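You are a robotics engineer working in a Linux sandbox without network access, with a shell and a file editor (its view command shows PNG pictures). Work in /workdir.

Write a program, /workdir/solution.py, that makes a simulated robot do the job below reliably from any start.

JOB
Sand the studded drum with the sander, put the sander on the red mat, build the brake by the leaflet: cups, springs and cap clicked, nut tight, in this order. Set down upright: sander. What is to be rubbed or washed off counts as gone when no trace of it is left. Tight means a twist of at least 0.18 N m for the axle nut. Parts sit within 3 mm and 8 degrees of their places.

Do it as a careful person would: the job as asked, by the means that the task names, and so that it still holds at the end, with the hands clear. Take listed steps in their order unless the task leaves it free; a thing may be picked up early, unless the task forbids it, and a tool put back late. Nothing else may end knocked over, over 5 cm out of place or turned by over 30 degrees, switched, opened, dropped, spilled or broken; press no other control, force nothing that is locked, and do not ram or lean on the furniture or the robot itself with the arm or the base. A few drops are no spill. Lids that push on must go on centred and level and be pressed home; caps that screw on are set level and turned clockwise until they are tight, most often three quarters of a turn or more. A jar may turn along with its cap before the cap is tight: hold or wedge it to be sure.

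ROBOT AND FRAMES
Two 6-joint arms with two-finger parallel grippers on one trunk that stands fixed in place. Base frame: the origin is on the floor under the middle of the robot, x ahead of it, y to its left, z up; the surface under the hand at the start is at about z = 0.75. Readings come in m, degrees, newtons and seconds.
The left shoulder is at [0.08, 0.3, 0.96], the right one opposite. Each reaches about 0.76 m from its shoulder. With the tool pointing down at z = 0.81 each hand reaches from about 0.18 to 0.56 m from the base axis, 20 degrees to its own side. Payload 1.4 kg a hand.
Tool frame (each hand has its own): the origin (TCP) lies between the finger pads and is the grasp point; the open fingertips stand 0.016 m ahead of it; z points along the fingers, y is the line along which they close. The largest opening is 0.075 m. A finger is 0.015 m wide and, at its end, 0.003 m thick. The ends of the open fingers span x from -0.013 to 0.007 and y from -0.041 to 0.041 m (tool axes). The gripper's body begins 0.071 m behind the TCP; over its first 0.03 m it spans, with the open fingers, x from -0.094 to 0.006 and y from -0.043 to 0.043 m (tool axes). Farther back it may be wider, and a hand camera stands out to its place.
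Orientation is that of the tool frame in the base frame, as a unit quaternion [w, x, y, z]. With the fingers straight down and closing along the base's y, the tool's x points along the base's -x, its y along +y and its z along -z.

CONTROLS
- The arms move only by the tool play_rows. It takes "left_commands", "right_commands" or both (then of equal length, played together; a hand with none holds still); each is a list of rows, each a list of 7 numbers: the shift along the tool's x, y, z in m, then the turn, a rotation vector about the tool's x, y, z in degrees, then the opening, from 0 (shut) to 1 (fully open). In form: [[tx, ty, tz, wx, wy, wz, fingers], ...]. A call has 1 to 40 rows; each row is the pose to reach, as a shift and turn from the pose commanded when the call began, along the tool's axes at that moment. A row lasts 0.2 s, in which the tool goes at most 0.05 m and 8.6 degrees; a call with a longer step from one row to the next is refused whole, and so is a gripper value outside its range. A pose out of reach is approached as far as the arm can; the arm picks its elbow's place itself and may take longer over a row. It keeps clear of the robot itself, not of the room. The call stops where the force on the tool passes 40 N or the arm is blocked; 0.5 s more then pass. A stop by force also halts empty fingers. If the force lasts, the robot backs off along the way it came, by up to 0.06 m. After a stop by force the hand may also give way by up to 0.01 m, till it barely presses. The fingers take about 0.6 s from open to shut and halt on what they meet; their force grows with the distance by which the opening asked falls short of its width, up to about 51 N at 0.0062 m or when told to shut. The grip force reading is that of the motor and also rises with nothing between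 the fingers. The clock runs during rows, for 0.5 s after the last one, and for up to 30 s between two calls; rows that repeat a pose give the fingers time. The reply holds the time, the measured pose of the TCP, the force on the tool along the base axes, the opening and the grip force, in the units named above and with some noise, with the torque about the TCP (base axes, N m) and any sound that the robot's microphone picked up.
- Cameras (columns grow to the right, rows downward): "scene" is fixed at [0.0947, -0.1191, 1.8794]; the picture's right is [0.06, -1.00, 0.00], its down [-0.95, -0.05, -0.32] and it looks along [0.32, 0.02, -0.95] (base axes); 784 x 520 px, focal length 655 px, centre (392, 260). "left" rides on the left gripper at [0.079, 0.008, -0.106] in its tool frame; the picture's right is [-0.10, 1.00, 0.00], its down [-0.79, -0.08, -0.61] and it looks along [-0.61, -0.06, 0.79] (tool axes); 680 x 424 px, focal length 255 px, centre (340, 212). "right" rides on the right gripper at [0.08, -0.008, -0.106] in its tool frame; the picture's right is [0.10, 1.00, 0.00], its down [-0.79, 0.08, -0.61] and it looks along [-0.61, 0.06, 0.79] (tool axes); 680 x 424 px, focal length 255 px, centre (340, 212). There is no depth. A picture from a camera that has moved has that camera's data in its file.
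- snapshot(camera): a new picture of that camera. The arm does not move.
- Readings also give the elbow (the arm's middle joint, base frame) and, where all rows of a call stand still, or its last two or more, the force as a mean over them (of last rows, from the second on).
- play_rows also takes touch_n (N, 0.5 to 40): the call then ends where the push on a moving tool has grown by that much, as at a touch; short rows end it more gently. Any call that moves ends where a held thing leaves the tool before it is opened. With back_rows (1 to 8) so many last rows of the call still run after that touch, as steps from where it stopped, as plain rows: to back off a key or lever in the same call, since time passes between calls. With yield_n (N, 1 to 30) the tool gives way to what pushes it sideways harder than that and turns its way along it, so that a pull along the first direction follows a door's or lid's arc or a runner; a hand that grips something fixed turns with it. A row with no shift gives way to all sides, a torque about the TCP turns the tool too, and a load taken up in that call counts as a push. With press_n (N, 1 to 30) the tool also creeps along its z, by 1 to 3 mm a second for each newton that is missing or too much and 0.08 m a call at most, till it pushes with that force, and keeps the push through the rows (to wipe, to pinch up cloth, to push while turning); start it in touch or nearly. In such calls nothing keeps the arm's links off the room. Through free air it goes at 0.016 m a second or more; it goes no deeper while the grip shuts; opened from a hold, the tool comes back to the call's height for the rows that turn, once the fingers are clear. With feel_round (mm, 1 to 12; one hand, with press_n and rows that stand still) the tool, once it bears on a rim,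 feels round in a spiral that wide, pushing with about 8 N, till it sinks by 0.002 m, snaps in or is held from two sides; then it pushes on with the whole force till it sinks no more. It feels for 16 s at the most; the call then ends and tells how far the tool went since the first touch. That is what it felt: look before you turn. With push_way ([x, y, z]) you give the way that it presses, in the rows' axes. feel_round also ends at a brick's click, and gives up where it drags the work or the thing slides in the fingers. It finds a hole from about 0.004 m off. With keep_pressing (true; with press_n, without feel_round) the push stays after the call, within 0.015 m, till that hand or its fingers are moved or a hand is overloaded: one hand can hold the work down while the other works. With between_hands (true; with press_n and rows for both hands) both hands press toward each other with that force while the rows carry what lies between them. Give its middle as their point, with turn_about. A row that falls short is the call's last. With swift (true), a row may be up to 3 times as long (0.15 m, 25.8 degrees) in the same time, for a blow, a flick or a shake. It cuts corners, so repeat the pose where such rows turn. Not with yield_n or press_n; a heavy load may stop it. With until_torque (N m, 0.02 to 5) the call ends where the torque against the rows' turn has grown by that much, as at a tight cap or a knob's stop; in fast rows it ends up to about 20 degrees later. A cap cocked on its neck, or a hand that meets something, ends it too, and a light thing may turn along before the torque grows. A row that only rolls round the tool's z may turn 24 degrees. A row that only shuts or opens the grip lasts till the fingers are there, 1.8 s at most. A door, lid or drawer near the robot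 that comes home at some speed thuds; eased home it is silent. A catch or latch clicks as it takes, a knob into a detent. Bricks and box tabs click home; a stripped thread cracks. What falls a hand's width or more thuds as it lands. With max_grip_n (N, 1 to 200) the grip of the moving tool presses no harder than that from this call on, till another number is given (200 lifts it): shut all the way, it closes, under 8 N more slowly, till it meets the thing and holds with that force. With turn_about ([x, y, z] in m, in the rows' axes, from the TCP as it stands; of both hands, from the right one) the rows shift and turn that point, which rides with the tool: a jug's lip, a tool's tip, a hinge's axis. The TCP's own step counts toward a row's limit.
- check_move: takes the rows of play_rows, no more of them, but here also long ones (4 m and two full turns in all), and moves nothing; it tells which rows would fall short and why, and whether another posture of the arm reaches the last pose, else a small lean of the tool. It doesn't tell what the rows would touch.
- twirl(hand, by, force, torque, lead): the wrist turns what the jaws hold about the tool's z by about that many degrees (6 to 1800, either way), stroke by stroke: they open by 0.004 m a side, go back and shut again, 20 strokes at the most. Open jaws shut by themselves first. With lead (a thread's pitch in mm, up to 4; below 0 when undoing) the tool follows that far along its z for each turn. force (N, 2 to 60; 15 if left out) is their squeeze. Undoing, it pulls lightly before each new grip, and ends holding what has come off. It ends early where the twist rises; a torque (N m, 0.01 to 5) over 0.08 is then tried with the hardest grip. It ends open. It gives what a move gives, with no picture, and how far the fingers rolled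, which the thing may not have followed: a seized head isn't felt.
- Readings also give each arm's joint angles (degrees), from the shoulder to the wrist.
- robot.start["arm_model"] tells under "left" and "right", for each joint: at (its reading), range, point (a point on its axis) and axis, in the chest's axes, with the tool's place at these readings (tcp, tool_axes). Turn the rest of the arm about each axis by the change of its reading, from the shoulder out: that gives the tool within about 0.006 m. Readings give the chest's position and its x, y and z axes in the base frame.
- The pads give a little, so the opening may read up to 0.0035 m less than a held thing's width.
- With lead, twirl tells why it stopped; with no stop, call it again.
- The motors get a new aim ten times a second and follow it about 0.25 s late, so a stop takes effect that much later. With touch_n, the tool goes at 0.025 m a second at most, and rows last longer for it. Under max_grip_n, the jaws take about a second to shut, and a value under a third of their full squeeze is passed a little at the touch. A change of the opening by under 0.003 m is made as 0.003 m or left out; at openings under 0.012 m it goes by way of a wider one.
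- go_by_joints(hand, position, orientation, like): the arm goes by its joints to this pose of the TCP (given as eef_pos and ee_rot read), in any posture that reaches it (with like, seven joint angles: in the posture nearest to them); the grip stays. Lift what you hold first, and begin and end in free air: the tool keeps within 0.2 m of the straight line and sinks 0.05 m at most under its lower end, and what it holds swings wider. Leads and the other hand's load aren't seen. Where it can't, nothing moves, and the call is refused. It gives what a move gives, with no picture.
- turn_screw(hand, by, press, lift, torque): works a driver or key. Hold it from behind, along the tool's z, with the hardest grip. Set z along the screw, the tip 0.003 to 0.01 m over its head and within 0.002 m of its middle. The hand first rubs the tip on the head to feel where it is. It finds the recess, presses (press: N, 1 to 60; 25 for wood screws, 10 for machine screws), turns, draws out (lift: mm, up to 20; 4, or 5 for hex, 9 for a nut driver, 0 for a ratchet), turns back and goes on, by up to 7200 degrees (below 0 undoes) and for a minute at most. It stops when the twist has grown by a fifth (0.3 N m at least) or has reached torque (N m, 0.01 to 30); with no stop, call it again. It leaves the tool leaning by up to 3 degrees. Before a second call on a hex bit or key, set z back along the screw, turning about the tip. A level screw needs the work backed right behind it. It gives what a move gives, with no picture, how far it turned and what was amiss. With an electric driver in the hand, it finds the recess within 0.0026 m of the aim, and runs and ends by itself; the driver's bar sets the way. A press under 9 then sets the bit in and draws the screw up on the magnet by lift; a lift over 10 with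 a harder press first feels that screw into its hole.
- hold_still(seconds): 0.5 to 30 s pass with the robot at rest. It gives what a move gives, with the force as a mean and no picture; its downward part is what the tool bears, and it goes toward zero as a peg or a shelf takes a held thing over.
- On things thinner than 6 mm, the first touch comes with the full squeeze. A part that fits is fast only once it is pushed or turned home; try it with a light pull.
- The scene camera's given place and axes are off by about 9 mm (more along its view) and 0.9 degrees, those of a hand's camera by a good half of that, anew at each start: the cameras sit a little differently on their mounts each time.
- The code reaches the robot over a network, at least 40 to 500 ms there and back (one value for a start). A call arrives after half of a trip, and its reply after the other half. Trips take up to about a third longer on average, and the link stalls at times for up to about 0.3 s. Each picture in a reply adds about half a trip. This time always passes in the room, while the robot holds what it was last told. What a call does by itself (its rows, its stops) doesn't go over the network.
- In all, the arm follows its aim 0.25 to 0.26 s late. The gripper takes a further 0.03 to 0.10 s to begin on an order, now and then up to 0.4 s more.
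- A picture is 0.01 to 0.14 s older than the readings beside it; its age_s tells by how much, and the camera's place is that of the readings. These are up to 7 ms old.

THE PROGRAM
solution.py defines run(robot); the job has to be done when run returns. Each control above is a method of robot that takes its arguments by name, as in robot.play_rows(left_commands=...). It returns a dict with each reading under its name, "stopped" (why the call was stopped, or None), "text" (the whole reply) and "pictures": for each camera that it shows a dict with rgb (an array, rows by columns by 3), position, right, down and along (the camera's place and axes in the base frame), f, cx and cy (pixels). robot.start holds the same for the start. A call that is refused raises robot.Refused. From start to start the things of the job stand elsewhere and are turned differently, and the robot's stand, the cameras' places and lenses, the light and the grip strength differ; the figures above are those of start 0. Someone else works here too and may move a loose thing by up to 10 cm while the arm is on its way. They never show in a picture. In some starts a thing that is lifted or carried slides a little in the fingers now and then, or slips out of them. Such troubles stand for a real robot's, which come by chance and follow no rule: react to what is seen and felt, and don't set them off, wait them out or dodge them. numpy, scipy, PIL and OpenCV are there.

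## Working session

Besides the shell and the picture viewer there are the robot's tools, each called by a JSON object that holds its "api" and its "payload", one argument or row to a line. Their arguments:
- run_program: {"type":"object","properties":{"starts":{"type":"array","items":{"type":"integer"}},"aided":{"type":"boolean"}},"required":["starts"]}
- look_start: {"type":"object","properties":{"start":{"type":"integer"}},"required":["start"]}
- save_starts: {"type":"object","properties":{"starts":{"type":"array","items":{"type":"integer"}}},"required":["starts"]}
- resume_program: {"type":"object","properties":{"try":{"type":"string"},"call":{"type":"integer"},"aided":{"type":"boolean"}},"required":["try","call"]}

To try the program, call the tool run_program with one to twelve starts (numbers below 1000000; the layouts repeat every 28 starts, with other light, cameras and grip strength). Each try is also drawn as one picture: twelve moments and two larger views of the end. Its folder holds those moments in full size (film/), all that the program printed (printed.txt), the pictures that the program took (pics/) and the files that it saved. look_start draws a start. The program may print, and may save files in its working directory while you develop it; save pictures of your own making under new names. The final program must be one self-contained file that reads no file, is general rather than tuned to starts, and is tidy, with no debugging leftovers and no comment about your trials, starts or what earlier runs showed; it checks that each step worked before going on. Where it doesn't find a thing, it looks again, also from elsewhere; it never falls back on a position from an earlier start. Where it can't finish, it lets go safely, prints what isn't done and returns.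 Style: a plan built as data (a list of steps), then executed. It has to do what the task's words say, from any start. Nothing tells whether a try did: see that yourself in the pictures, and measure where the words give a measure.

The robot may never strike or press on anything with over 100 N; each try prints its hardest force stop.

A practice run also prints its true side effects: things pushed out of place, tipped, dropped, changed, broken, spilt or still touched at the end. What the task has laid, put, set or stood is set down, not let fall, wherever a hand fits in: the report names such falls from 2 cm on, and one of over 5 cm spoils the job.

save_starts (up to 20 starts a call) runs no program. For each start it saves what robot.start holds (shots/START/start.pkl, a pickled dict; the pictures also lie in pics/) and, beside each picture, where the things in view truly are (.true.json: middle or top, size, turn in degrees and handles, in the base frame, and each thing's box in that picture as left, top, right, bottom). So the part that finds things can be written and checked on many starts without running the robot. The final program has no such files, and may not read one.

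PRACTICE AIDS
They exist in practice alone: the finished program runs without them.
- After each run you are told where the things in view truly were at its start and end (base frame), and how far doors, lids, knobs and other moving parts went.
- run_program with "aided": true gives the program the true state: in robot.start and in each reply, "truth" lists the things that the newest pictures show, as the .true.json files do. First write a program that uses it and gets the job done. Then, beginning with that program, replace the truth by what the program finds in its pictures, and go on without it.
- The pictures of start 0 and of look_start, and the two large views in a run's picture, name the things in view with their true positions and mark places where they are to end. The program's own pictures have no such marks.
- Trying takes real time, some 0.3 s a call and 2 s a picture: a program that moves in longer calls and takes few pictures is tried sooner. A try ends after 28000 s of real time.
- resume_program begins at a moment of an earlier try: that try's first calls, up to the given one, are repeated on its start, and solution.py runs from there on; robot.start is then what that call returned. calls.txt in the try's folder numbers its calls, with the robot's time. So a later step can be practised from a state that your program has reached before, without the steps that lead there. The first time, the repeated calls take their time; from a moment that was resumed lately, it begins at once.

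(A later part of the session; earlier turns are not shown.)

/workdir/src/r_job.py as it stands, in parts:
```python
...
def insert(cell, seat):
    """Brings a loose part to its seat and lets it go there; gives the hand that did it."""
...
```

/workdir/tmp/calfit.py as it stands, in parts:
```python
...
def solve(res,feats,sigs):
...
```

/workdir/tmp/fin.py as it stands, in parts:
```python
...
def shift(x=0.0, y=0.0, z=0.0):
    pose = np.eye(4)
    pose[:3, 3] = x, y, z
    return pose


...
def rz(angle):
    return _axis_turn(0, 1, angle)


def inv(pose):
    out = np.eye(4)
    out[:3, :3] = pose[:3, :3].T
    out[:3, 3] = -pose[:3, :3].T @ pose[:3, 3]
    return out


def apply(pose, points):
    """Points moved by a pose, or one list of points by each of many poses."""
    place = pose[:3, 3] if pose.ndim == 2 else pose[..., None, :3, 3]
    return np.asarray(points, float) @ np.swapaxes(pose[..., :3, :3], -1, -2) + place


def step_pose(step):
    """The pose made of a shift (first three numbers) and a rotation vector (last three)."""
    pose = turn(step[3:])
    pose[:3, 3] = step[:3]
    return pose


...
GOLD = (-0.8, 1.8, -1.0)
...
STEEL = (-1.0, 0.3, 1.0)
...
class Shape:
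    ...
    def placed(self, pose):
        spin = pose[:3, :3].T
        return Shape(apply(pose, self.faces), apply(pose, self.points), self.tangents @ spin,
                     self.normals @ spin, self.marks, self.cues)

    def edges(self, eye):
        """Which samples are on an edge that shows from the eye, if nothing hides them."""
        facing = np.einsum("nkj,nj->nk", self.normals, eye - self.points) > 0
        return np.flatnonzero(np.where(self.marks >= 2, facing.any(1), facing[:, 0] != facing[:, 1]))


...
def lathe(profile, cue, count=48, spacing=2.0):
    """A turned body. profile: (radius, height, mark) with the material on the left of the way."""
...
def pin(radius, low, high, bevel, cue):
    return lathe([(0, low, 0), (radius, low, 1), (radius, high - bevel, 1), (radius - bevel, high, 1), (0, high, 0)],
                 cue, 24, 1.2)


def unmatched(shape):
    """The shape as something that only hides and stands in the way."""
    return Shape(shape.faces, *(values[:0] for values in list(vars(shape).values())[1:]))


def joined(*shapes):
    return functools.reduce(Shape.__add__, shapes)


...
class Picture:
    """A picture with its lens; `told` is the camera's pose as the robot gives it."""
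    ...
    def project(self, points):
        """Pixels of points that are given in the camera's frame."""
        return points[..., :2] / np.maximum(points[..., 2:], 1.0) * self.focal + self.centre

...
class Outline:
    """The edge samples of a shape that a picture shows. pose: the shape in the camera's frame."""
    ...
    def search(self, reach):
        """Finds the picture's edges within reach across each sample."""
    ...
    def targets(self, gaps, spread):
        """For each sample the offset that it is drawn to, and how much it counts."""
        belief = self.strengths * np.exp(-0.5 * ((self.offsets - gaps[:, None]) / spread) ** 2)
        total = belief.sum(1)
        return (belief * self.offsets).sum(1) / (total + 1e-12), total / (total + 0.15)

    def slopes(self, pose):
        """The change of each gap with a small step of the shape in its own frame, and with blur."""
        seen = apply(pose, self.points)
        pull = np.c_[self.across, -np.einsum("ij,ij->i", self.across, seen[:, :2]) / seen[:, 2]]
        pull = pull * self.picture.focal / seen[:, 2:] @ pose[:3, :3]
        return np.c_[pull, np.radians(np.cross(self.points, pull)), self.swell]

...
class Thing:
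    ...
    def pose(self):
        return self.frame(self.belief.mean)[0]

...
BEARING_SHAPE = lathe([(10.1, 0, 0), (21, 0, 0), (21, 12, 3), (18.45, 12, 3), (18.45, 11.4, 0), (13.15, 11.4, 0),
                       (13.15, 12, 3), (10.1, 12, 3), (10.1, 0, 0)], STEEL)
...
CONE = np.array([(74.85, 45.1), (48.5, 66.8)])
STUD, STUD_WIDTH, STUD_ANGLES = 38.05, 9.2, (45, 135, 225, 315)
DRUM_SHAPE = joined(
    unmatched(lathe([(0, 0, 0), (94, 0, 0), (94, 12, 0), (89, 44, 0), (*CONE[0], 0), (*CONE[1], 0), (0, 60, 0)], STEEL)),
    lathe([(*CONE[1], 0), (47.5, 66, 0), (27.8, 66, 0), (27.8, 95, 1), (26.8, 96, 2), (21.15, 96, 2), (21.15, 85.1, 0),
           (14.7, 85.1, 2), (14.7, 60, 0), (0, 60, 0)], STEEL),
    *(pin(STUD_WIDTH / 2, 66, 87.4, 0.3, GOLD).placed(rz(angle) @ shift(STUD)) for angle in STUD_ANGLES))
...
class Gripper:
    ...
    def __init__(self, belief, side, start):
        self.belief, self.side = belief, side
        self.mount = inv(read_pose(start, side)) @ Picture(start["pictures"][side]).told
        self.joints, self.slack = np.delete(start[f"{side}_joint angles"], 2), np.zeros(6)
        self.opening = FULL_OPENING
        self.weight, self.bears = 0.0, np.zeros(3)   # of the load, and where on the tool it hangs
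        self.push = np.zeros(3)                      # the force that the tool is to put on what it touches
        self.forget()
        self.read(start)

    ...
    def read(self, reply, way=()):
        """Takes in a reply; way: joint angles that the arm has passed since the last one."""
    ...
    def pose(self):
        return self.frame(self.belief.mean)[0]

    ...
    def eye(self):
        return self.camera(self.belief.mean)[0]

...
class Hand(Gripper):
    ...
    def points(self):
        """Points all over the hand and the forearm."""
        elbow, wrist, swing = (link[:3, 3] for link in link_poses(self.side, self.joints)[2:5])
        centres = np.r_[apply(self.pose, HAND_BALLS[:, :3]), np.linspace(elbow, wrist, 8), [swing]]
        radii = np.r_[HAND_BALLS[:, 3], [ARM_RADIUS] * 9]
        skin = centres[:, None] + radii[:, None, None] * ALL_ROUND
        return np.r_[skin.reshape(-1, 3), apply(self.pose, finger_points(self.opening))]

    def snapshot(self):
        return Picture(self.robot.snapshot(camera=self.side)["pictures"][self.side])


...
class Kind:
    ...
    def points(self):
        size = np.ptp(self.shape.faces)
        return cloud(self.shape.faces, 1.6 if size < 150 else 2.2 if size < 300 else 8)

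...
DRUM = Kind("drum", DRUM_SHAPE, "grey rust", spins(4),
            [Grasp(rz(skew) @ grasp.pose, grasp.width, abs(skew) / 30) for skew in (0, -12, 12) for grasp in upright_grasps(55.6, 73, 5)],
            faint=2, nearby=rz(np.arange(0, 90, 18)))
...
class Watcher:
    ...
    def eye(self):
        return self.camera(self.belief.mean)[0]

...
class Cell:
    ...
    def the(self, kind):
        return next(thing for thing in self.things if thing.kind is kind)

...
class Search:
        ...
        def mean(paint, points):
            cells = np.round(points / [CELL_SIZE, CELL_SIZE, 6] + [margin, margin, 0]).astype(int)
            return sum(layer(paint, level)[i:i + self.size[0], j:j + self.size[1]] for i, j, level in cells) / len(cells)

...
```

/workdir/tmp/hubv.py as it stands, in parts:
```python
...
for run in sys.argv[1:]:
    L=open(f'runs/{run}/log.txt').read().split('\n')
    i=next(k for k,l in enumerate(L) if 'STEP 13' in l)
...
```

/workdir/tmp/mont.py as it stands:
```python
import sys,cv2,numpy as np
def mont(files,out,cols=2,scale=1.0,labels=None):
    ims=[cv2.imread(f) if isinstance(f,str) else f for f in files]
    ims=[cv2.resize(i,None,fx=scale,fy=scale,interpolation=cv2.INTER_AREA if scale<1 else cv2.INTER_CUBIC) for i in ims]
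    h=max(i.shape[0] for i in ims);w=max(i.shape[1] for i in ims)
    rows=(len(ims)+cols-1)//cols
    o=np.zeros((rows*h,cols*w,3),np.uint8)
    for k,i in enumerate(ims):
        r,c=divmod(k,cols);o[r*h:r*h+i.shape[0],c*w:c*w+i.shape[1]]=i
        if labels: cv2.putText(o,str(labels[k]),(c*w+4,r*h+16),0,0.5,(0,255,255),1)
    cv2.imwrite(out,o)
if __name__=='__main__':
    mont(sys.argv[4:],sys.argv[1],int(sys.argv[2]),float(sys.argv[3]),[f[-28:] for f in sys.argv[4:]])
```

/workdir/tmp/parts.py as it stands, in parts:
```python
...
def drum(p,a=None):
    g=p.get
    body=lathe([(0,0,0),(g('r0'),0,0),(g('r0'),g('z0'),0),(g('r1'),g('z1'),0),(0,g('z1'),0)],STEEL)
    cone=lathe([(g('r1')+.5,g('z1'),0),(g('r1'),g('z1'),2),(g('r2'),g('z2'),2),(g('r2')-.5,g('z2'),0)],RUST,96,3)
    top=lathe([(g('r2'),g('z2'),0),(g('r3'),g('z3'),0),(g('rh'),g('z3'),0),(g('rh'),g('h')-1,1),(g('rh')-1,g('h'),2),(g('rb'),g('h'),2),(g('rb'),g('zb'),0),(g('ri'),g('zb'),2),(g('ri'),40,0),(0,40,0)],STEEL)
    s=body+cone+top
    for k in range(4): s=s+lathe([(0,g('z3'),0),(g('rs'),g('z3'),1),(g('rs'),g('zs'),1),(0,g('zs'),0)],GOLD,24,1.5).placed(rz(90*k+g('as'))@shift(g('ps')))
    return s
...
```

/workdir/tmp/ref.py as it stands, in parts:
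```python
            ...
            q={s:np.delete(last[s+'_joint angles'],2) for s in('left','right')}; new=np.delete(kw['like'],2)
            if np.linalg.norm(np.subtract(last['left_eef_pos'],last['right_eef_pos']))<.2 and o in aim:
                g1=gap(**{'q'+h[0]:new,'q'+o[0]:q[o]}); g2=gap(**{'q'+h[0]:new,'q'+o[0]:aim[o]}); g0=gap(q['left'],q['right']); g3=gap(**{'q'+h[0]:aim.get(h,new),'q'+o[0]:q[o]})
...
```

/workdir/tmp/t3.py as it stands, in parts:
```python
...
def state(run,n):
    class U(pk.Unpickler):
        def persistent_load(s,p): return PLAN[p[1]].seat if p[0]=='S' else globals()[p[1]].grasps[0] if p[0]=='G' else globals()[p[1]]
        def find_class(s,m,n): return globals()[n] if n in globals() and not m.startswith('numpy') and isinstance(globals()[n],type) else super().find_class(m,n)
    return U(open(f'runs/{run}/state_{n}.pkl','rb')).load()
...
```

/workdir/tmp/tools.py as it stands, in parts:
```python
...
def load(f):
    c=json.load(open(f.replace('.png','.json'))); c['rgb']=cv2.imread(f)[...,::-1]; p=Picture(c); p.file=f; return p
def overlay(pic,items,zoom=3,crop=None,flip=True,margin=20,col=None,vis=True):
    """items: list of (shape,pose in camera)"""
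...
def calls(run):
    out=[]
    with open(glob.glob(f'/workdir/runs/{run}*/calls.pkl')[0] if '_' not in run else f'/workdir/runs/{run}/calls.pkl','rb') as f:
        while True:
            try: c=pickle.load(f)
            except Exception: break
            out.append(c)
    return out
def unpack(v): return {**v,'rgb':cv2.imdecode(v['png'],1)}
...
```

View /workdir/tmp/m1.png

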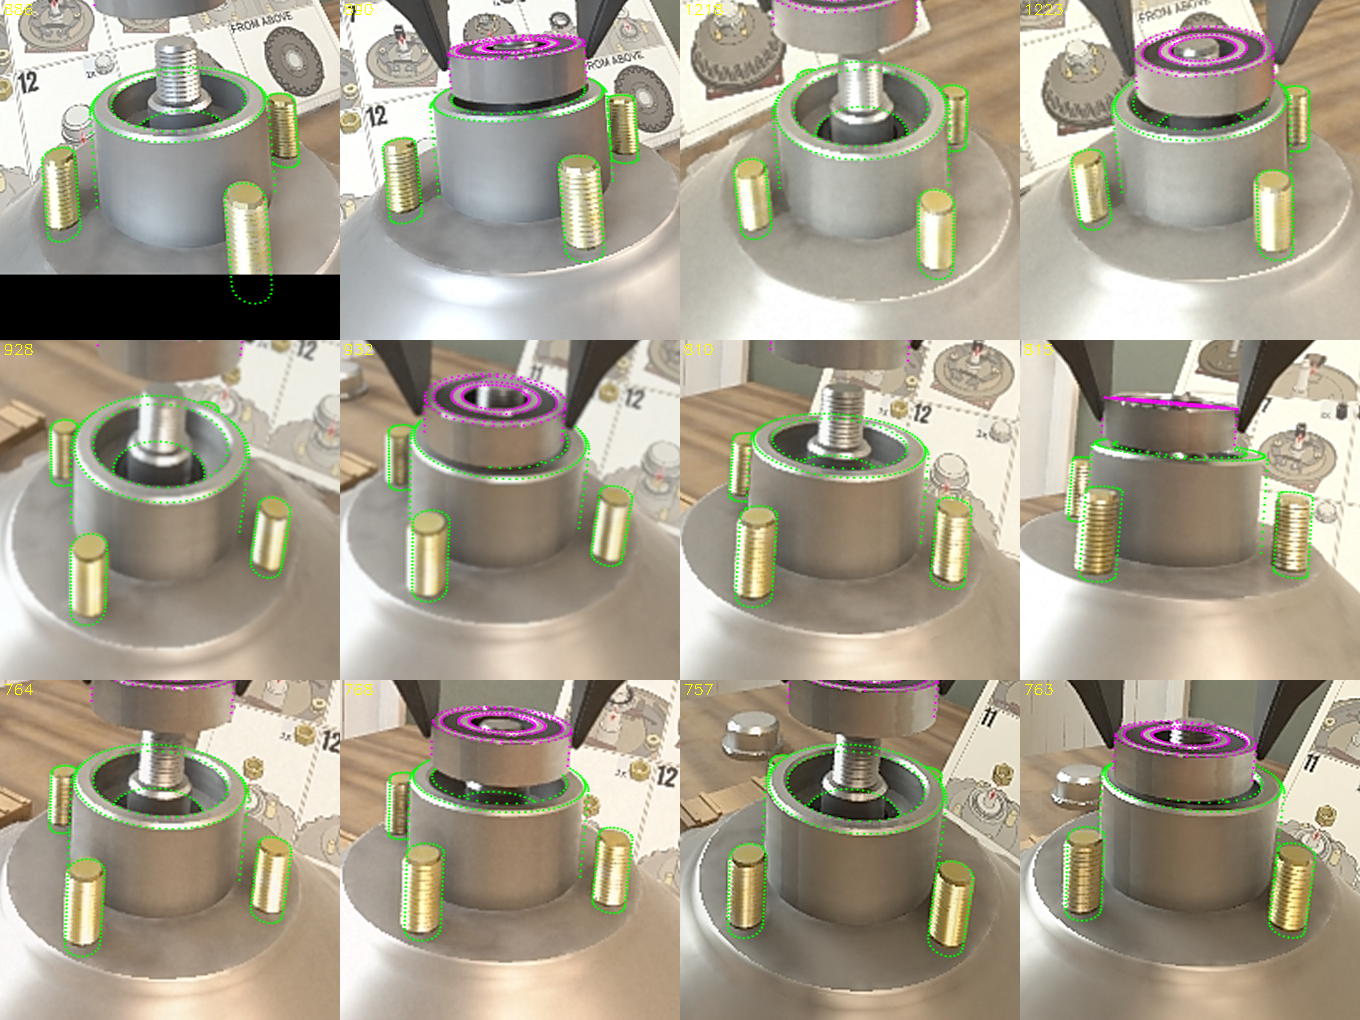

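```bash
cd /workdir && cat src/b_shape.py src/c_fit.py src/e_belief.py; sed -n 30,80p tmp/tools.py
```

```text
# ---------------------------------------------------------------------------------------------
# Shapes: triangles that hide things, and sampled edges that can be matched to a picture.
# ---------------------------------------------------------------------------------------------


GREY = (-0.8, -0.4, 1.2)
BLACK = (-0.8, -0.4, 0.8)
OLIVE = (-1.8, 2.1, -0.2)
GOLD = (-0.8, 1.8, -1.0)
BRASS = (-0.7, 1.4, -0.3)
STEEL = (-1.0, 0.3, 1.0)
RED = (0.7, -0.9, 0.1)
YELLOW = (0.2, 0.7, -0.9)
CREAM = (0.1, 0.4, 0.0)
PALE = (0.3, 0.3, -0.1)
WHITE = (0.1, 0.2, 0.4)


@dataclass
class Shape:
    faces: np.ndarray     # triangles
    points: np.ndarray    # samples on the edges
    tangents: np.ndarray
    normals: np.ndarray   # of the two faces that meet at each sample
    marks: np.ndarray     # matched 0: never, 1: as an outline, 2: also as a crease, 3: as the edge of a bright top
    cues: np.ndarray      # the mix of red, green and blue that is higher inside the outline

    def __add__(self, other):
        return Shape(*(np.concatenate(pair) for pair in zip(vars(self).values(), vars(other).values())))

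    def placed(self, pose):
        spin = pose[:3, :3].T
        return Shape(apply(pose, self.faces), apply(pose, self.points), self.tangents @ spin,
                     self.normals @ spin, self.marks, self.cues)

    def edges(self, eye):
        """Which samples are on an edge that shows from the eye, if nothing hides them."""
        facing = np.einsum("nkj,nj->nk", self.normals, eye - self.points) > 0
        return np.flatnonzero(np.where(self.marks >= 2, facing.any(1), facing[:, 0] != facing[:, 1]))


def build_shape(faces, edges, cue, spacing):
    """edges: rows of (start, end, normal, normal, mark)."""
    points, tangents, normals, marks = [], [], [], []
    for start, end, first, second, mark in edges:
        if mark:
            count = max(1, round(np.linalg.norm(end - start) / spacing))
            points += list(start + np.outer((np.arange(count) + 0.5) / count, end - start))
            tangents += [end - start] * count
            normals += [[first, second]] * count
            marks += [mark] * count
    return Shape(np.reshape(faces, (-1, 3, 3)), np.reshape(points, (-1, 3)), unit(np.reshape(tangents, (-1, 3))),
                 np.reshape(normals, (-1, 2, 3)), np.array(marks), np.tile(cue, (len(marks), 1)))


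def lathe(profile, cue, count=48, spacing=2.0):
    """A turned body. profile: (radius, height, mark) with the material on the left of the way."""
    plan = np.array([p[:2] for p in profile], float)
    marks = [p[2] for p in profile]
    along = unit(np.diff(plan, axis=0))
    outward = np.c_[along[:, 1], -along[:, 0]]

    def spun(rows, angles):
        return np.stack(np.broadcast_arrays(np.outer(rows[:, 0], np.cos(angles)),
                                            np.outer(rows[:, 0], np.sin(angles)), rows[:, 1:]), -1)

    angles = np.linspace(0, 2 * np.pi, count + 1)
    grid = spun(plan, angles)
    normal = spun(outward, angles + np.pi / count)
    edges = []
    for i, j in itertools.product(range(len(plan)), range(count)):
        if plan[i, 0] > 0:
            edges.append((grid[i, j], grid[i, j + 1], normal[max(i - 1, 0), j],
                          normal[min(i, len(along) - 1), j], marks[i]))
        if i < len(along) and along[i, 1] > 0.3 and abs(plan[i + 1, 1] - plan[i, 1]) > 1.5:
            edges.append((grid[i, j], grid[i + 1, j], normal[i, j - 1 if j else count - 1], normal[i, j], 1))
    coarse = grid[:, ::count // (12 if plan[:, 0].max() < 15 else 24)]
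    a, b, c, d = coarse[:-1, :-1], coarse[:-1, 1:], coarse[1:, 1:], coarse[1:, :-1]
    return build_shape(np.stack([np.stack([a, b, c], -2), np.stack([a, c, d], -2)]), edges, cue, spacing)


def prism(outline, low, high, cue, holes=(), marks=(2, 2), spacing=2.0):
    """An upright prism over a counter-clockwise outline; marks: of its lower and upper edges."""
    outline = np.asarray(outline, float)
    faces, edges = [], []
    for loop in [outline] + [np.asarray(hole, float)[::-1] for hole in holes]:
        below, above = (np.c_[loop, np.full(len(loop), z)] for z in (low, high))
        sides = np.cross(unit(np.roll(below, -1, 0) - below), UP)
        for j in range(len(loop)):
            k = (j + 1) % len(loop)
            sharp = sides[j] @ sides[j - 1] < 0.7
            edges += [(below[j], below[k], sides[j], -UP, marks[0]), (above[j], above[k], sides[j], UP, marks[1]),
                      (below[j], above[j], sides[j], sides[j - 1], (2 if sharp else 1) * (high - low > 4))]
            faces += [[below[j], below[k], above[k]], [below[j], above[k], above[j]]]
    for corners in outline[Delaunay(outline).simplices]:
        if cv2.pointPolygonTest(outline.astype(np.float32), tuple(corners.mean(0)), False) > 0:
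            faces += [np.c_[corners, np.full(3, high)], np.c_[corners[::-1], np.full(3, low)]]
    return build_shape(faces, edges, cue, spacing)


def loft(sections, cue, marks=(1, 1, 1, 1), ends=(1, 1), spacing=2.0):
    """A body through counter-clockwise sections, lowest first; marks: of the edges along it."""
    grid = np.asarray(sections, float)
    a, b, c, d = grid[:-1], np.roll(grid[:-1], -1, 1), np.roll(grid[1:], -1, 1), grid[1:]
    normal = unit(np.cross(c - a, d - b))
    caps = [unit(np.cross(end[1] - end[0], end[2] - end[1])) for end in (grid[0, ::-1], grid[-1])]
    faces = list(np.stack([np.stack([a, b, c], -2), np.stack([a, c, d], -2)]).reshape(-1, 3, 3))
    edges = []
    for j in range(grid.shape[1]):
        edges += [(a[i, j], d[i, j], normal[i, j], normal[i, j - 1], marks[j]) for i in range(len(a))]
        edges += [(a[0, j], b[0, j], normal[0, j], caps[0], ends[0]),
                  (d[-1, j], c[-1, j], normal[-1, j], caps[1], ends[1])]
        if j >= 2:
            faces += [grid[0, [0, j, j - 1]], grid[-1, [0, j - 1, j]]]
    return build_shape(faces, edges, cue, spacing)



def rod(start, end, radius, cue):
    length = np.linalg.norm(np.subtract(end, start))
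    return lathe([(0, 0, 0), (radius, 0, 0), (radius, length, 0), (0, length, 0)], cue, 24, 1.5).placed(along(start, end))


def pin(radius, low, high, bevel, cue):
    return lathe([(0, low, 0), (radius, low, 1), (radius, high - bevel, 1), (radius - bevel, high, 1), (0, high, 0)],
                 cue, 24, 1.2)


def unmatched(shape):
    """The shape as something that only hides and stands in the way."""
    return Shape(shape.faces, *(values[:0] for values in list(vars(shape).values())[1:]))


def joined(*shapes):
    return functools.reduce(Shape.__add__, shapes)


# ---------------------------------------------------------------------------------------------
# Pictures, and the matching of shapes to the edges in them.
# ---------------------------------------------------------------------------------------------

NO_FACES = np.zeros((0, 3, 3))
SPREADS = (5, 3, 2, 1.3, 0.9, 0.7)   # pixels within which edges are sought, round by round


class Picture:
    """A picture with its lens; `told` is the camera's pose as the robot gives it."""

    def __init__(self, data):
        self.rgb = np.ascontiguousarray(data["rgb"])
        self.smooth = cv2.GaussianBlur(self.rgb.astype(np.float32), (0, 0), 0.6)
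        self.focal, self.centre = data["f"], np.array([data["cx"] - 0.5, data["cy"] - 0.5])
        self.size = np.array(self.rgb.shape[1::-1])
        self.told = np.eye(4)
        self.told[:3, :3] = Rotation.from_matrix(np.c_[data["right"], data["down"], data["along"]]).as_matrix()
        self.told[:3, 3] = np.array(data["position"]) * 1000 - BENCH
        self.blind = np.zeros(self.rgb.shape[:2], np.uint8)

    def project(self, points):
        """Pixels of points that are given in the camera's frame."""
        return points[..., :2] / np.maximum(points[..., 2:], 1.0) * self.focal + self.centre

    def rays(self, pixels):
        flat = (np.asarray(pixels, float) - self.centre) / self.focal
        return np.concatenate([flat, np.ones_like(flat[..., :1])], -1)

    def open_at(self, pixels, margin=3):
        inside = (pixels > margin).all(-1) & (pixels < self.size - 1 - margin).all(-1)
        column, row = np.moveaxis(np.clip(np.round(pixels), 0, self.size - 1).astype(int), -1, 0)
        return inside & (self.blind[row, column] == 0)

    def shows(self, points):
        return (points[..., 2] > 20) & self.open_at(self.project(points))

    def sample(self, pixels, image=None):
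        grid = np.asarray(pixels, np.float32)
        return cv2.remap(self.smooth if image is None else image, grid[..., 0], grid[..., 1],
                         cv2.INTER_LINEAR, borderMode=cv2.BORDER_REPLICATE)


def hidden(points, faces, slack=2.0):
    """Which points lie behind one of the triangles; all in the camera's frame."""
    out = np.zeros(len(points), bool)
    if not len(points):
        return out
    spots = points[:, :2] / np.maximum(points[:, 2:], 1)
    corners = (faces[..., :2] / np.maximum(faces[..., 2:], 1)).transpose(1, 0, 2)
    faces = faces[((np.minimum.reduce(corners) < spots.max(0)) & (np.maximum.reduce(corners) > spots.min(0))).all(1)]
    normal = np.cross(faces[:, 1] - faces[:, 0], faces[:, 2] - faces[:, 0])
    offset = np.einsum("ij,ij->i", normal, faces[:, 0])
    front = offset < -1e-6
    faces, normal, offset = faces[front], normal[front], offset[front]
    rays = unit(points).astype(np.float32)
    walls = unit(np.cross(faces, np.roll(faces, -1, 1))).astype(np.float32)
    i, j = np.nonzero((rays @ walls[:, 0].T <= 1e-7) & (rays @ walls[:, 1].T <= 1e-7) & (rays @ walls[:, 2].T <= 1e-7))
    depth = offset[j] / np.minimum(np.einsum("ij,ij->i", rays[i], normal[j]), -1e-9)
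    out[i[depth < np.linalg.norm(points[i], axis=1) - slack]] = True
    return out


class Outline:
    """The edge samples of a shape that a picture shows. pose: the shape in the camera's frame."""

    def __init__(self, picture, shape, pose, others=NO_FACES):
        index = shape.edges(inv(pose)[:3, 3])
        index = index[picture.shows(apply(pose, shape.points[index]))]
        index = index[~hidden(apply(pose, shape.points[index]), apply(pose, shape.faces), 2.5)]
        points = apply(pose, shape.points[index])
        pixels = picture.project(points)
        along = picture.project(points + 0.1 * shape.tangents[index] @ pose[:3, :3].T) - pixels
        keep = np.linalg.norm(along, axis=1) * points[:, 2] > 0.02 * picture.focal
        along = unit(along)
        across = along[:, ::-1] * [1, -1]
        beside = picture.rays(pixels + np.multiply.outer([-1.5, 1.5], across)) * points[:, 2:]
        keep &= ~hidden(beside.reshape(-1, 3), others).reshape(2, -1).any(0)
        self.picture, self.index = picture, index[keep]
        self.points, self.pixels = shape.points[self.index], pixels[keep]
        self.along, self.across = along[keep], across[keep]
        rays, normals = picture.rays(self.pixels), shape.normals[self.index]
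        bright = shape.marks[self.index] == 3
        self.crease = (np.einsum("nkj,nj->nk", normals, rays @ pose[:3, :3]) < 0).all(1) & ~bright
        away = normals.sum(1) * np.where(bright[:, None], [1, 1, 0], 1) @ pose[:3, :3].T
        plane = np.cross(rays, np.c_[self.along, np.zeros(len(rays))])
        outward = np.sign(np.einsum("ij,ij->i", plane, away) * np.einsum("ij,ij->i", plane[:, :2], self.across))
        cues = shape.cues[self.index]
        self.cues = np.where(bright[:, None], PALE + cues / 2, cues) * outward[:, None]
        self.swell = outward * ~self.crease

    def contrast(self, change):
        """How much each change of colour across a sample looks like that sample's edge."""
        signed = np.maximum(np.einsum("nsc,nc->ns", change, self.cues), 0)
        plain = np.abs(change.mean(2))
        tint = np.linalg.norm(change - change.mean(2, keepdims=True), axis=2)
        return np.where(self.crease[:, None], 0.35 * plain + 0.7 * tint, signed + 0.1 * plain)

    def search(self, reach):
        """Finds the picture's edges within reach across each sample."""
        steps = np.arange(-reach - 1.0, reach + 1.01, 0.5)
        self.offsets = self.strengths = np.zeros((0, 1))
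        if len(self.index):
            line = self.pixels[:, None] + steps[:, None] * self.across[:, None]
            profile = sum(self.picture.sample(line + k * self.along[:, None]) for k in (-1.2, 0, 1.2)) / 3
            slope = self.contrast((profile[:, :-2] - profile[:, 2:]) * 120 / (profile.mean((1, 2), keepdims=True) + 20))
            before, peak, after = slope[:, :-2], slope[:, 1:-1], slope[:, 2:]
            crest = (peak > before) & (peak >= after) & (peak > 2)
            self.offsets = steps[2:-2] + 0.25 * (before - after) / np.minimum(before - 2 * peak + after, -1e-6) * crest
            self.strengths = crest * peak / (peak + 8) * 2 * peak / (slope.max(1, keepdims=True) + peak + 1e-6)
        return self

    def gaps(self, pose, points=None):
        moved = self.picture.project(apply(pose, self.points if points is None else points))
        return np.einsum("ij,ij->i", moved - self.pixels, self.across)

    def targets(self, gaps, spread):
        """For each sample the offset that it is drawn to, and how much it counts."""
        belief = self.strengths * np.exp(-0.5 * ((self.offsets - gaps[:, None]) / spread) ** 2)
        total = belief.sum(1)
        return (belief * self.offsets).sum(1) / (total + 1e-12), total / (total + 0.15)

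    def slopes(self, pose):
        """The change of each gap with a small step of the shape in its own frame, and with blur."""
        seen = apply(pose, self.points)
        pull = np.c_[self.across, -np.einsum("ij,ij->i", self.across, seen[:, :2]) / seen[:, 2]]
        pull = pull * self.picture.focal / seen[:, 2:] @ pose[:3, :3]
        return np.c_[pull, np.radians(np.cross(self.points, pull)), self.swell]

    def slide(self, reach, stride=2.0):
        """The shift in pixels at which the whole outline fits best, and how well."""
        if not len(self.index):
            return np.zeros(2), 0.0
        steps = np.arange(-reach, reach + 0.1, stride)
        shifts = np.stack(np.meshgrid(steps, steps), -1).reshape(-1, 2)
        image = cv2.GaussianBlur(self.picture.smooth, (0, 0), stride * 0.5)
        at = self.pixels[:, None] + shifts
        inner, outer = (self.picture.sample(at + k * stride * self.across[:, None], image) for k in (-1, 1))
        slope = self.contrast((inner - outer) * 120 / ((inner + outer).mean(2, keepdims=True) / 2 + 20))
        scores = np.where(self.picture.open_at(at), slope / (slope + 15), 0.15).mean(0)
        return shifts[scores.argmax()], float(scores.max())


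# ---------------------------------------------------------------------------------------------
# Belief: one Gaussian over the arms' errors and the things' poses, sharpened by every picture.
# A frame is a function of the unknowns; it gives a pose and that pose's motion for each unknown.
# ---------------------------------------------------------------------------------------------


class Belief:
    def __init__(self):
        self.mean, self.cov, self.blocks = np.zeros(0), np.zeros((0, 0)), {}

    def reset(self, key, sigma, mean=0.0):
        """Forgets a block of unknowns, or makes a new one."""
        if key not in self.blocks:
            self.blocks[key] = slice(len(self.mean), len(self.mean) + len(sigma))
            self.mean, self.cov = np.pad(self.mean, (0, len(sigma))), np.pad(self.cov, (0, len(sigma)))
        self.fade(key, np.zeros(len(sigma)), sigma)
        self.mean[self.blocks[key]] = mean

    def fade(self, key, kept, sigma):
        """Keeps a share of each unknown of a block and adds fresh doubt."""
        block = self.blocks[key]
        self.mean[block] *= kept
        self.cov[block] *= np.reshape(kept, (-1, 1))
        self.cov[:, block] *= kept
        self.cov[block, block] += np.diag(np.square(sigma))

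    def tell(self, slopes, miss, sigma):
        """Takes in that a linear function of the unknowns is larger than thought by miss, give or take sigma."""
        linked = self.cov @ slopes
        gain = linked / (slopes @ linked + sigma ** 2)
        self.mean, self.cov = self.mean + gain * miss, self.cov - np.outer(gain, linked)

    def stepped(self, x, key, pose, pivot, outer=None):
        """The frame at a pose within an outer one, moved by a block's step along and about a pivot's axes."""
        block = self.blocks[key]
        parent, motion = outer(x) if outer else (np.eye(4), np.zeros((6, len(x))))
        motion[:, block] += adjoint(parent @ pivot @ shift(*x[block][:3]))
        return parent @ pivot @ step_pose(x[block]) @ inv(pivot) @ pose, motion

    def slid(self, picture, camera, sight, reach):
        """The unknowns, changed so that a sight lies where its whole outline fits best, within a reach in pixels."""
        (pose,), chain = self.relative(self.mean, camera, [sight])
        outline = Outline(picture, sight.shape, pose)
        slopes = outline.slopes(pose) @ chain
        offsets = outline.across @ outline.slide(reach)[0]
        return self.mean + self.cov @ np.linalg.solve(slopes.T @ slopes @ self.cov + 30 * np.eye(len(self.mean)), slopes.T @ offsets)

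    def fit(self, picture, camera, sights, hiders=NO_FACES, reach=0, spreads=SPREADS, lead=0.0):
        """The belief as it would be after laying the sights on the picture; the search begins a lead from the mean."""
        x = self.slid(picture, camera, sights[0], reach) if reach else self.mean + lead
        size = 7 * len(sights)
        doubt = np.diag(np.concatenate([sight.doubt for sight in sights]) ** 2)
        extra = np.zeros(size)
        for spread in spreads:
            poses, chain = self.relative(x, camera, sights)
            faces = [apply(pose, sight.shape.faces) for sight, pose in zip(sights, poses)]
            fixed = apply(inv(camera(self.mean)[0]), hiders)
            outlines = [Outline(picture, sight.shape, pose, np.concatenate([fixed] + faces[:k] + faces[k + 1:]))
                        .search(2 * spread + 1) for k, (sight, pose) in enumerate(zip(sights, poses))]
            prior = chain @ self.cov @ chain.T + doubt
            origin = chain @ (x - self.mean)
            all_slopes = [outline.slopes(pose) for outline, pose in zip(outlines, poses)]
            for _ in range(4):
                steps = chain @ (x - self.mean) + extra
                weight, pull, scores = np.zeros((size, size)), np.zeros(size), []
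                for k, (outline, slopes) in enumerate(zip(outlines, all_slopes)):
                    block = slice(7 * k, 7 * k + 7)
                    gaps = slopes @ (steps - origin)[block]
                    targets, weights = outline.targets(gaps, spread)
                    scores.append(weights.sum() / max(len(gaps), 1))
                    weights = weights / (1 + spread) ** 2 * 2
                    weight[block, block] = slopes.T @ (slopes * weights[:, None])
                    pull[block] = slopes.T @ (weights * (targets - gaps))
                gain = np.linalg.inv(np.eye(size) + weight @ prior)
                drive = gain @ (pull + weight @ steps)
                x, extra = self.mean + self.cov @ chain.T @ drive, doubt @ drive
        linked = self.cov @ chain.T
        cov = self.cov - linked @ gain @ weight @ linked.T
        return Fit(x, (cov + cov.T) / 2, scores, [len(outline.index) for outline in outlines],
                   float(np.sqrt(drive @ prior @ drive)))

    @staticmethod
    def relative(x, camera, sights):
        eye, eye_motion = camera(x)
        poses, chain = [], np.zeros((len(sights), 7, len(x)))
        for k, sight in enumerate(sights):
            pose, motion = sight.frame(x)
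            poses.append(inv(eye) @ pose)
            chain[k, :6] = adjoint(inv(pose)) @ (motion - eye_motion)
        return poses, chain.reshape(-1, len(x))

    def accept(self, fit):
        self.mean, self.cov = fit.mean, fit.cov


@dataclass
class Fit:
    mean: np.ndarray
    cov: np.ndarray
    scores: list      # for each sight, the share of its edge samples that met an edge
    counts: list      # for each sight, the number of its edge samples in view
    surprise: float   # how far the unknowns moved, in standard deviations


@dataclass
class Sight:
    """A shape that rides on a frame."""
    shape: Shape
    frame: object

    @property
    def doubt(self):
        """The error of the model itself, as a step and as a swell of the outline in pixels."""
        reach = np.ptp(self.shape.points, axis=0).max() / 2
        return np.r_[[0.12] * 3, [np.degrees(0.12 / reach)] * 3, 0.25]


class Thing:
    """A thing of some kind; it stands on the bench or rides on a holder (a hand or another thing)."""

    def __init__(self, belief, kind, pose, sigma):
        self.belief, self.kind = belief, kind
        self.put(pose, sigma)

    def put(self, pose, sigma, holder=None, pivot=None):
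        """Starts afresh from a pose within the holder, with doubts along and about a pivot's axes."""
        self.base, self.holder = pose, holder
        self.pivot = shift(*apply(pose, self.kind.middle)) if pivot is None else pivot
        self.belief.reset(self, sigma)

    def loosen(self, sigma):
        self.belief.fade(self, np.ones(6), sigma)

    def frame(self, x):
        return self.belief.stepped(x, self, self.base, self.pivot, self.holder and self.holder.frame)

    @property
    def pose(self):
        return self.frame(self.belief.mean)[0]

    @property
    def sight(self):
        return Sight(self.kind.shape, self.frame)


    for poly in ([[270,175],[282,200],[280,424],[100,424],[110,310]],[[412,165],[398,190],[400,424],[580,424],[580,300]]):
        poly=np.array(poly)
        if side=='right': poly[:,0]=679-poly[:,0]
        cv2.fillPoly(m,[poly],1)
    m[310:]=1
    pic.blind=m
def read_pose(r,side):
    q=r[side+'_ee_rot']; T=np.eye(4); T[:3,:3]=Rotation.from_quat([*q[1:],q[0]]).as_matrix(); T[:3,3]=np.array(r[side+'_eef_pos'])*1000-BENCH; return T
def snaps(run,tag=None):
    L=pickle.load(open(f'runs/{run}/log.pkl','rb')); out=[]; last=L[0]['r']
    for l in L:
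        if l['kind']=='snap':
            p=Picture(l['pic']); p.side=l['side']; p.tag=l['tag']; p.r=last; p.l=l
            if tag is None or l['tag']==tag: out.append(p)
        else: last=l['r']
    return out
def show(p,crop=None,zoom=1,flip=True,gamma=1):
    im=p.rgb[...,::-1]
    if crop is not None: im=im[crop[1]:crop[3],crop[0]:crop[2]]
    if gamma!=1: im=(255*(im/255.)**gamma).astype(np.uint8)
    if flip: im=im[::-1,::-1]
    return cv2.resize(im,None,fx=zoom,fy=zoom,interpolation=cv2.INTER_CUBIC)
def calls(run):
    out=[]
    with open(glob.glob(f'/workdir/runs/{run}*/calls.pkl')[0] if '_' not in run else f'/workdir/runs/{run}/calls.pkl','rb') as f:
        while True:
            try: c=pickle.load(f)
            except Exception: break
            out.append(c)
    return out
def unpack(v): return {**v,'rgb':cv2.imdecode(v['png'],1)}
LOG=lambda *a:None
TT=lambda *a:''
```

```bash
cd /workdir && cat > tmp/dcal0.py <<'EOF'
# collect close views of the seated drum with their fitted poses
import re,sys
from t3 import *
import tools
OUT=[]
for run in sys.argv[1:]:
    log=open(f'runs/{run}/log.txt').read()
    m=re.search(r'saved before 13 (\d+)',log)
    if not m: continue
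    n13=int(m.group(1)); steps={int(a):int(b) for a,b in re.findall(r'saved before (\d+) (\d+)',log)}
    cell=state(run,n13); drum=cell.the(DRUM); C=calls(run); last=None; reply={}; cnt={}
    for name,kw,r in C:
        if name=='snapshot': last=r
        elif isinstance(r,dict) and 'left_eef_pos' in r: reply=r
        if name=='overlay' and kw['n']>n13 and kw['good'] and 'drum' in kw['names'] and kw['side']!='scene':
            st=max(k for k,v in steps.items() if v<kw['n']); cnt[st]=cnt.get(st,0)+1
            if cnt[st]>(2 if st==13 else 5): continue
            px=kw['px'][kw['names'].index('drum')]
            if len(px)<200: continue
            h=next(h for h in cell.hands if h.side==kw['side']); h.read(reply)
            pic=Picture(unpack(last['pictures'][kw['side']])); pose=inv(h.eye)@drum.pose; s=DRUM_SHAPE
            for it in range(25):
                P=s.points[s.edges(inv(pose)[:3,3])]; i=cKDTree(pic.project(apply(pose,P))).query(px)[1]
                f=lambda x:(pic.project(apply(pose@step_pose(x),P[i]))-px).ravel()
                o=least_squares(f,np.zeros(6),loss='soft_l1',max_nfev=5); pose=pose@step_pose(o.x)
            e=np.abs(f(np.zeros(6))).mean()
            others=[p for k,p in enumerate(kw['px']) if kw['names'][k]!='drum']
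            if e<0.6: OUT.append(dict(run=run,n=kw['n'],step=st,pic=last['pictures'][kw['side']],pose=pose,px=px,others=others,names=kw['names']))
    print(run,len(OUT),flush=True)
pickle.dump(OUT,open('tmp/dcal.pkl','wb'))
EOF
OMP_NUM_THREADS=1 timeout 550 python -c "
import sys; sys.path.insert(0,'tmp'); sys.argv=['x','069_start56','069_start57','069_start64','069_start65','069_start67','069_start79','069_start76']; exec(open('tmp/dcal0.py').read())"; grep -h -A12 '"studded drum"' shots/0/*/*scene*.true.json shots/0/*.true.json 2>/dev/null | tr -d ' \n' | cut -c1-400
```

```text
069_start56 15
069_start57 30
069_start64 44
069_start65 58
069_start67 73
069_start79 80
069_start76 82
{"time_s":0.0,"things":[{"name":"sander","centre":[0.367,-0.126,0.768],"size":[0.06,0.032,0.036],"yaw":-90.0,"tilt":0,"foot_top_z":[0.75,0.786],"box":[392,293,427,316]},{"name":"studdeddrum","centre":[0.523,-0.371,0.798],"size":[0.189,0.189,0.096],"yaw":101.0,"tilt":0,"foot_top_z":[0.75,0.846],"box":[499,190,599,278]},{"name":"redmat","top":[0.36,-0.32,0.755],"size":[0.096,0.072],"yaw":-90.0},{"na
```

```bash
cd /workdir && cat > tmp/dcal1.py <<'EOF'
from t3 import *
D=pickle.load(open('tmp/dcal.pkl','rb'))
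P0=dict(R=27.3,bev=1.0,bevz=1.0,bore=21.15,seat=85.1,inner=14.7,stud=38.05,sr=4.6,stop=87.6,sbev=0.3,face=67.5,bz=84.3,Rlow=27.3)
def shape(p,brg):
    s=joined(unmatched(lathe([(0, 0, 0), (94, 0, 0), (94, 12, 0), (89, 44, 0), (*CONE[0], 0), (*CONE[1], 0), (0, 60, 0)], STEEL)),
      lathe([(48.5,p['face'],0),(p['Rlow'],p['face'],0),(p['R'],96-p['bevz'],1),(p['R']-p['bev'],96,2),(p['bore'],96,2*(not brg)),(p['bore'],p['seat'],0),(p['inner'],p['seat'],2*(not brg)),(p['inner'],60,0),(0,60,0)],STEEL),
      *(pin(p['sr'],p['face'],p['stop'],p['sbev'],GOLD).placed(rz(a)@shift(p['stud'])) for a in STUD_ANGLES))
    return s+BEARING_SHAPE.placed(shift(z=p['bz'])) if brg else s
import sys
free=sys.argv[1].split(',')
for d in D: d['P']=Picture(unpack(d['pic'])); d['sw']=0
p=dict(P0); p.update(eval('dict(%s)'%(sys.argv[2] if len(sys.argv)>2 else '')))
for spread in (3,2,1.5,1,0.8,0.7,0.7):
    S={b:shape(p,b) for b in (0,1)}; dS={}
    for b in (0,1):
        for k in free:
            for e in (.01,-.01):
                s=shape({**p,k:p[k]+e},b)
                if len(s.points)==len(S[b].points): dS[b,k]=(s.points-S[b].points)/e; break
    n=len(free); H=np.eye(n)*2; g=np.zeros(n); keep=[]; sc=[]
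    for d in D:
        b=int(d['step']>13); o=Outline(d['P'],S[b],d['pose']).search(2*spread+1)
        ok=cKDTree(d['px']).query(o.pixels)[0]<8
        if b:
            ok|=(np.hypot(*o.points[:,:2].T)<22)&(d['step']==14)
            if d['step']>14: ok&=np.hypot(*o.points[:,:2].T)>18
        for q in d['others']:
            if len(q)>10:
                hull=cv2.convexHull(q.astype(np.float32)); ok&=np.array([cv2.pointPolygonTest(hull,tuple(map(float,x)),True)<-3 for x in o.pixels])
        J=o.slopes(d['pose']); K=np.stack([o.gaps(d['pose'],o.points+.01*dS[b,k][o.index])/.01 for k in free],1)
        x=np.r_[np.zeros(6),d['sw']]; W0=np.diag([.01]*3+[.05]*3+[16])
        for _ in range(3):
            gaps=J@x; t,w=o.targets(gaps,spread); w=w*ok; A=J.T@(J*w[:,None])+W0; x=x+np.linalg.solve(A,J.T@(w*(t-gaps))-W0@x)
        gaps=J@x; t,w=o.targets(gaps,spread); w=w*ok; sc.append(w.sum()/ok.sum())
        B=J.T@(K*w[:,None]); Ai=np.linalg.inv(A); H+=K.T@(K*w[:,None])-B.T@Ai@B; g+=K.T@(w*(t-gaps)); keep.append((x,Ai@B))
    dp=np.linalg.solve(H,g)
    for d,(x,M) in zip(D,keep): x=x-M@dp; d['pose']=d['pose']@step_pose(x[:6]); d['sw']=x[6]
    for k,v in zip(free,dp): p[k]+=v
    print(spread,f'{np.mean(sc):.3f}',' '.join(f'{k}={p[k]:.2f}' for k in free),f"sw {np.mean([d['sw'] for d in D]):.2f}",flush=True)
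print(np.sqrt(np.diag(np.linalg.inv(H))))
ims=[]
for d in D[::7][:12]:
    im=overlay(d['P'],[(S[int(d['step']>13)],d['pose'])],3); ims.append(cv2.resize(im,(450,int(450*im.shape[0]/im.shape[1]))))
mont(ims,'tmp/m1.png',3)
EOF
OMP_NUM_THREADS=1 timeout 550 python -c "
import sys; sys.path.insert(0,'tmp'); sys.argv=['x','R,bev,bevz,bore,seat,inner,stud,sr,stop,sbev,face,bz,Rlow']; exec(open('tmp/dcal1.py').read())"
```

```text
3 nan R=26.81 bev=0.76 bevz=0.21 bore=21.33 seat=85.52 inner=13.85 stud=37.42 sr=4.59 stop=87.81 sbev=0.76 face=69.12 bz=84.46 Rlow=27.13 sw -0.53
2 nan R=26.81 bev=0.42 bevz=0.20 bore=21.49 seat=85.28 inner=14.02 stud=37.62 sr=4.67 stop=88.03 sbev=1.37 face=69.26 bz=84.60 Rlow=27.12 sw -0.22
1.5 nan R=26.85 bev=0.20 bevz=0.13 bore=21.47 seat=84.93 inner=14.37 stud=37.83 sr=4.75 stop=88.07 sbev=1.57 face=69.27 bz=84.68 Rlow=27.13 sw -0.12
1 nan R=26.90 bev=-0.04 bevz=-0.10 bore=21.28 seat=84.82 inner=14.66 stud=38.02 sr=4.82 stop=88.05 sbev=1.35 face=69.46 bz=84.93 Rlow=27.20 sw -0.05
0.8 nan R=27.05 bev=0.07 bevz=0.09 bore=21.06 seat=84.86 inner=14.70 stud=38.03 sr=4.85 stop=88.14 sbev=1.42 face=69.55 bz=85.01 Rlow=27.12 sw -0.05
0.7 nan R=26.92 bev=-0.10 bevz=-0.08 bore=20.99 seat=84.96 inner=14.73 stud=38.01 sr=4.84 stop=88.24 sbev=1.48 face=69.68 bz=85.10 Rlow=27.14 sw -0.02
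0.7 nan R=27.07 bev=0.04 bevz=0.03 bore=20.94 seat=84.99 inner=14.70 stud=38.01 sr=4.85 stop=88.25 sbev=1.50 face=69.65 bz=85.09 Rlow=27.09 sw -0.04
[0.02 0.03 0.03 0.05 0.15 0.17 0.03 0.01 0.06 0.08 0.03 0.02 0.04]<string>:34: RuntimeWarning: invalid value encountered in scalar divide
```

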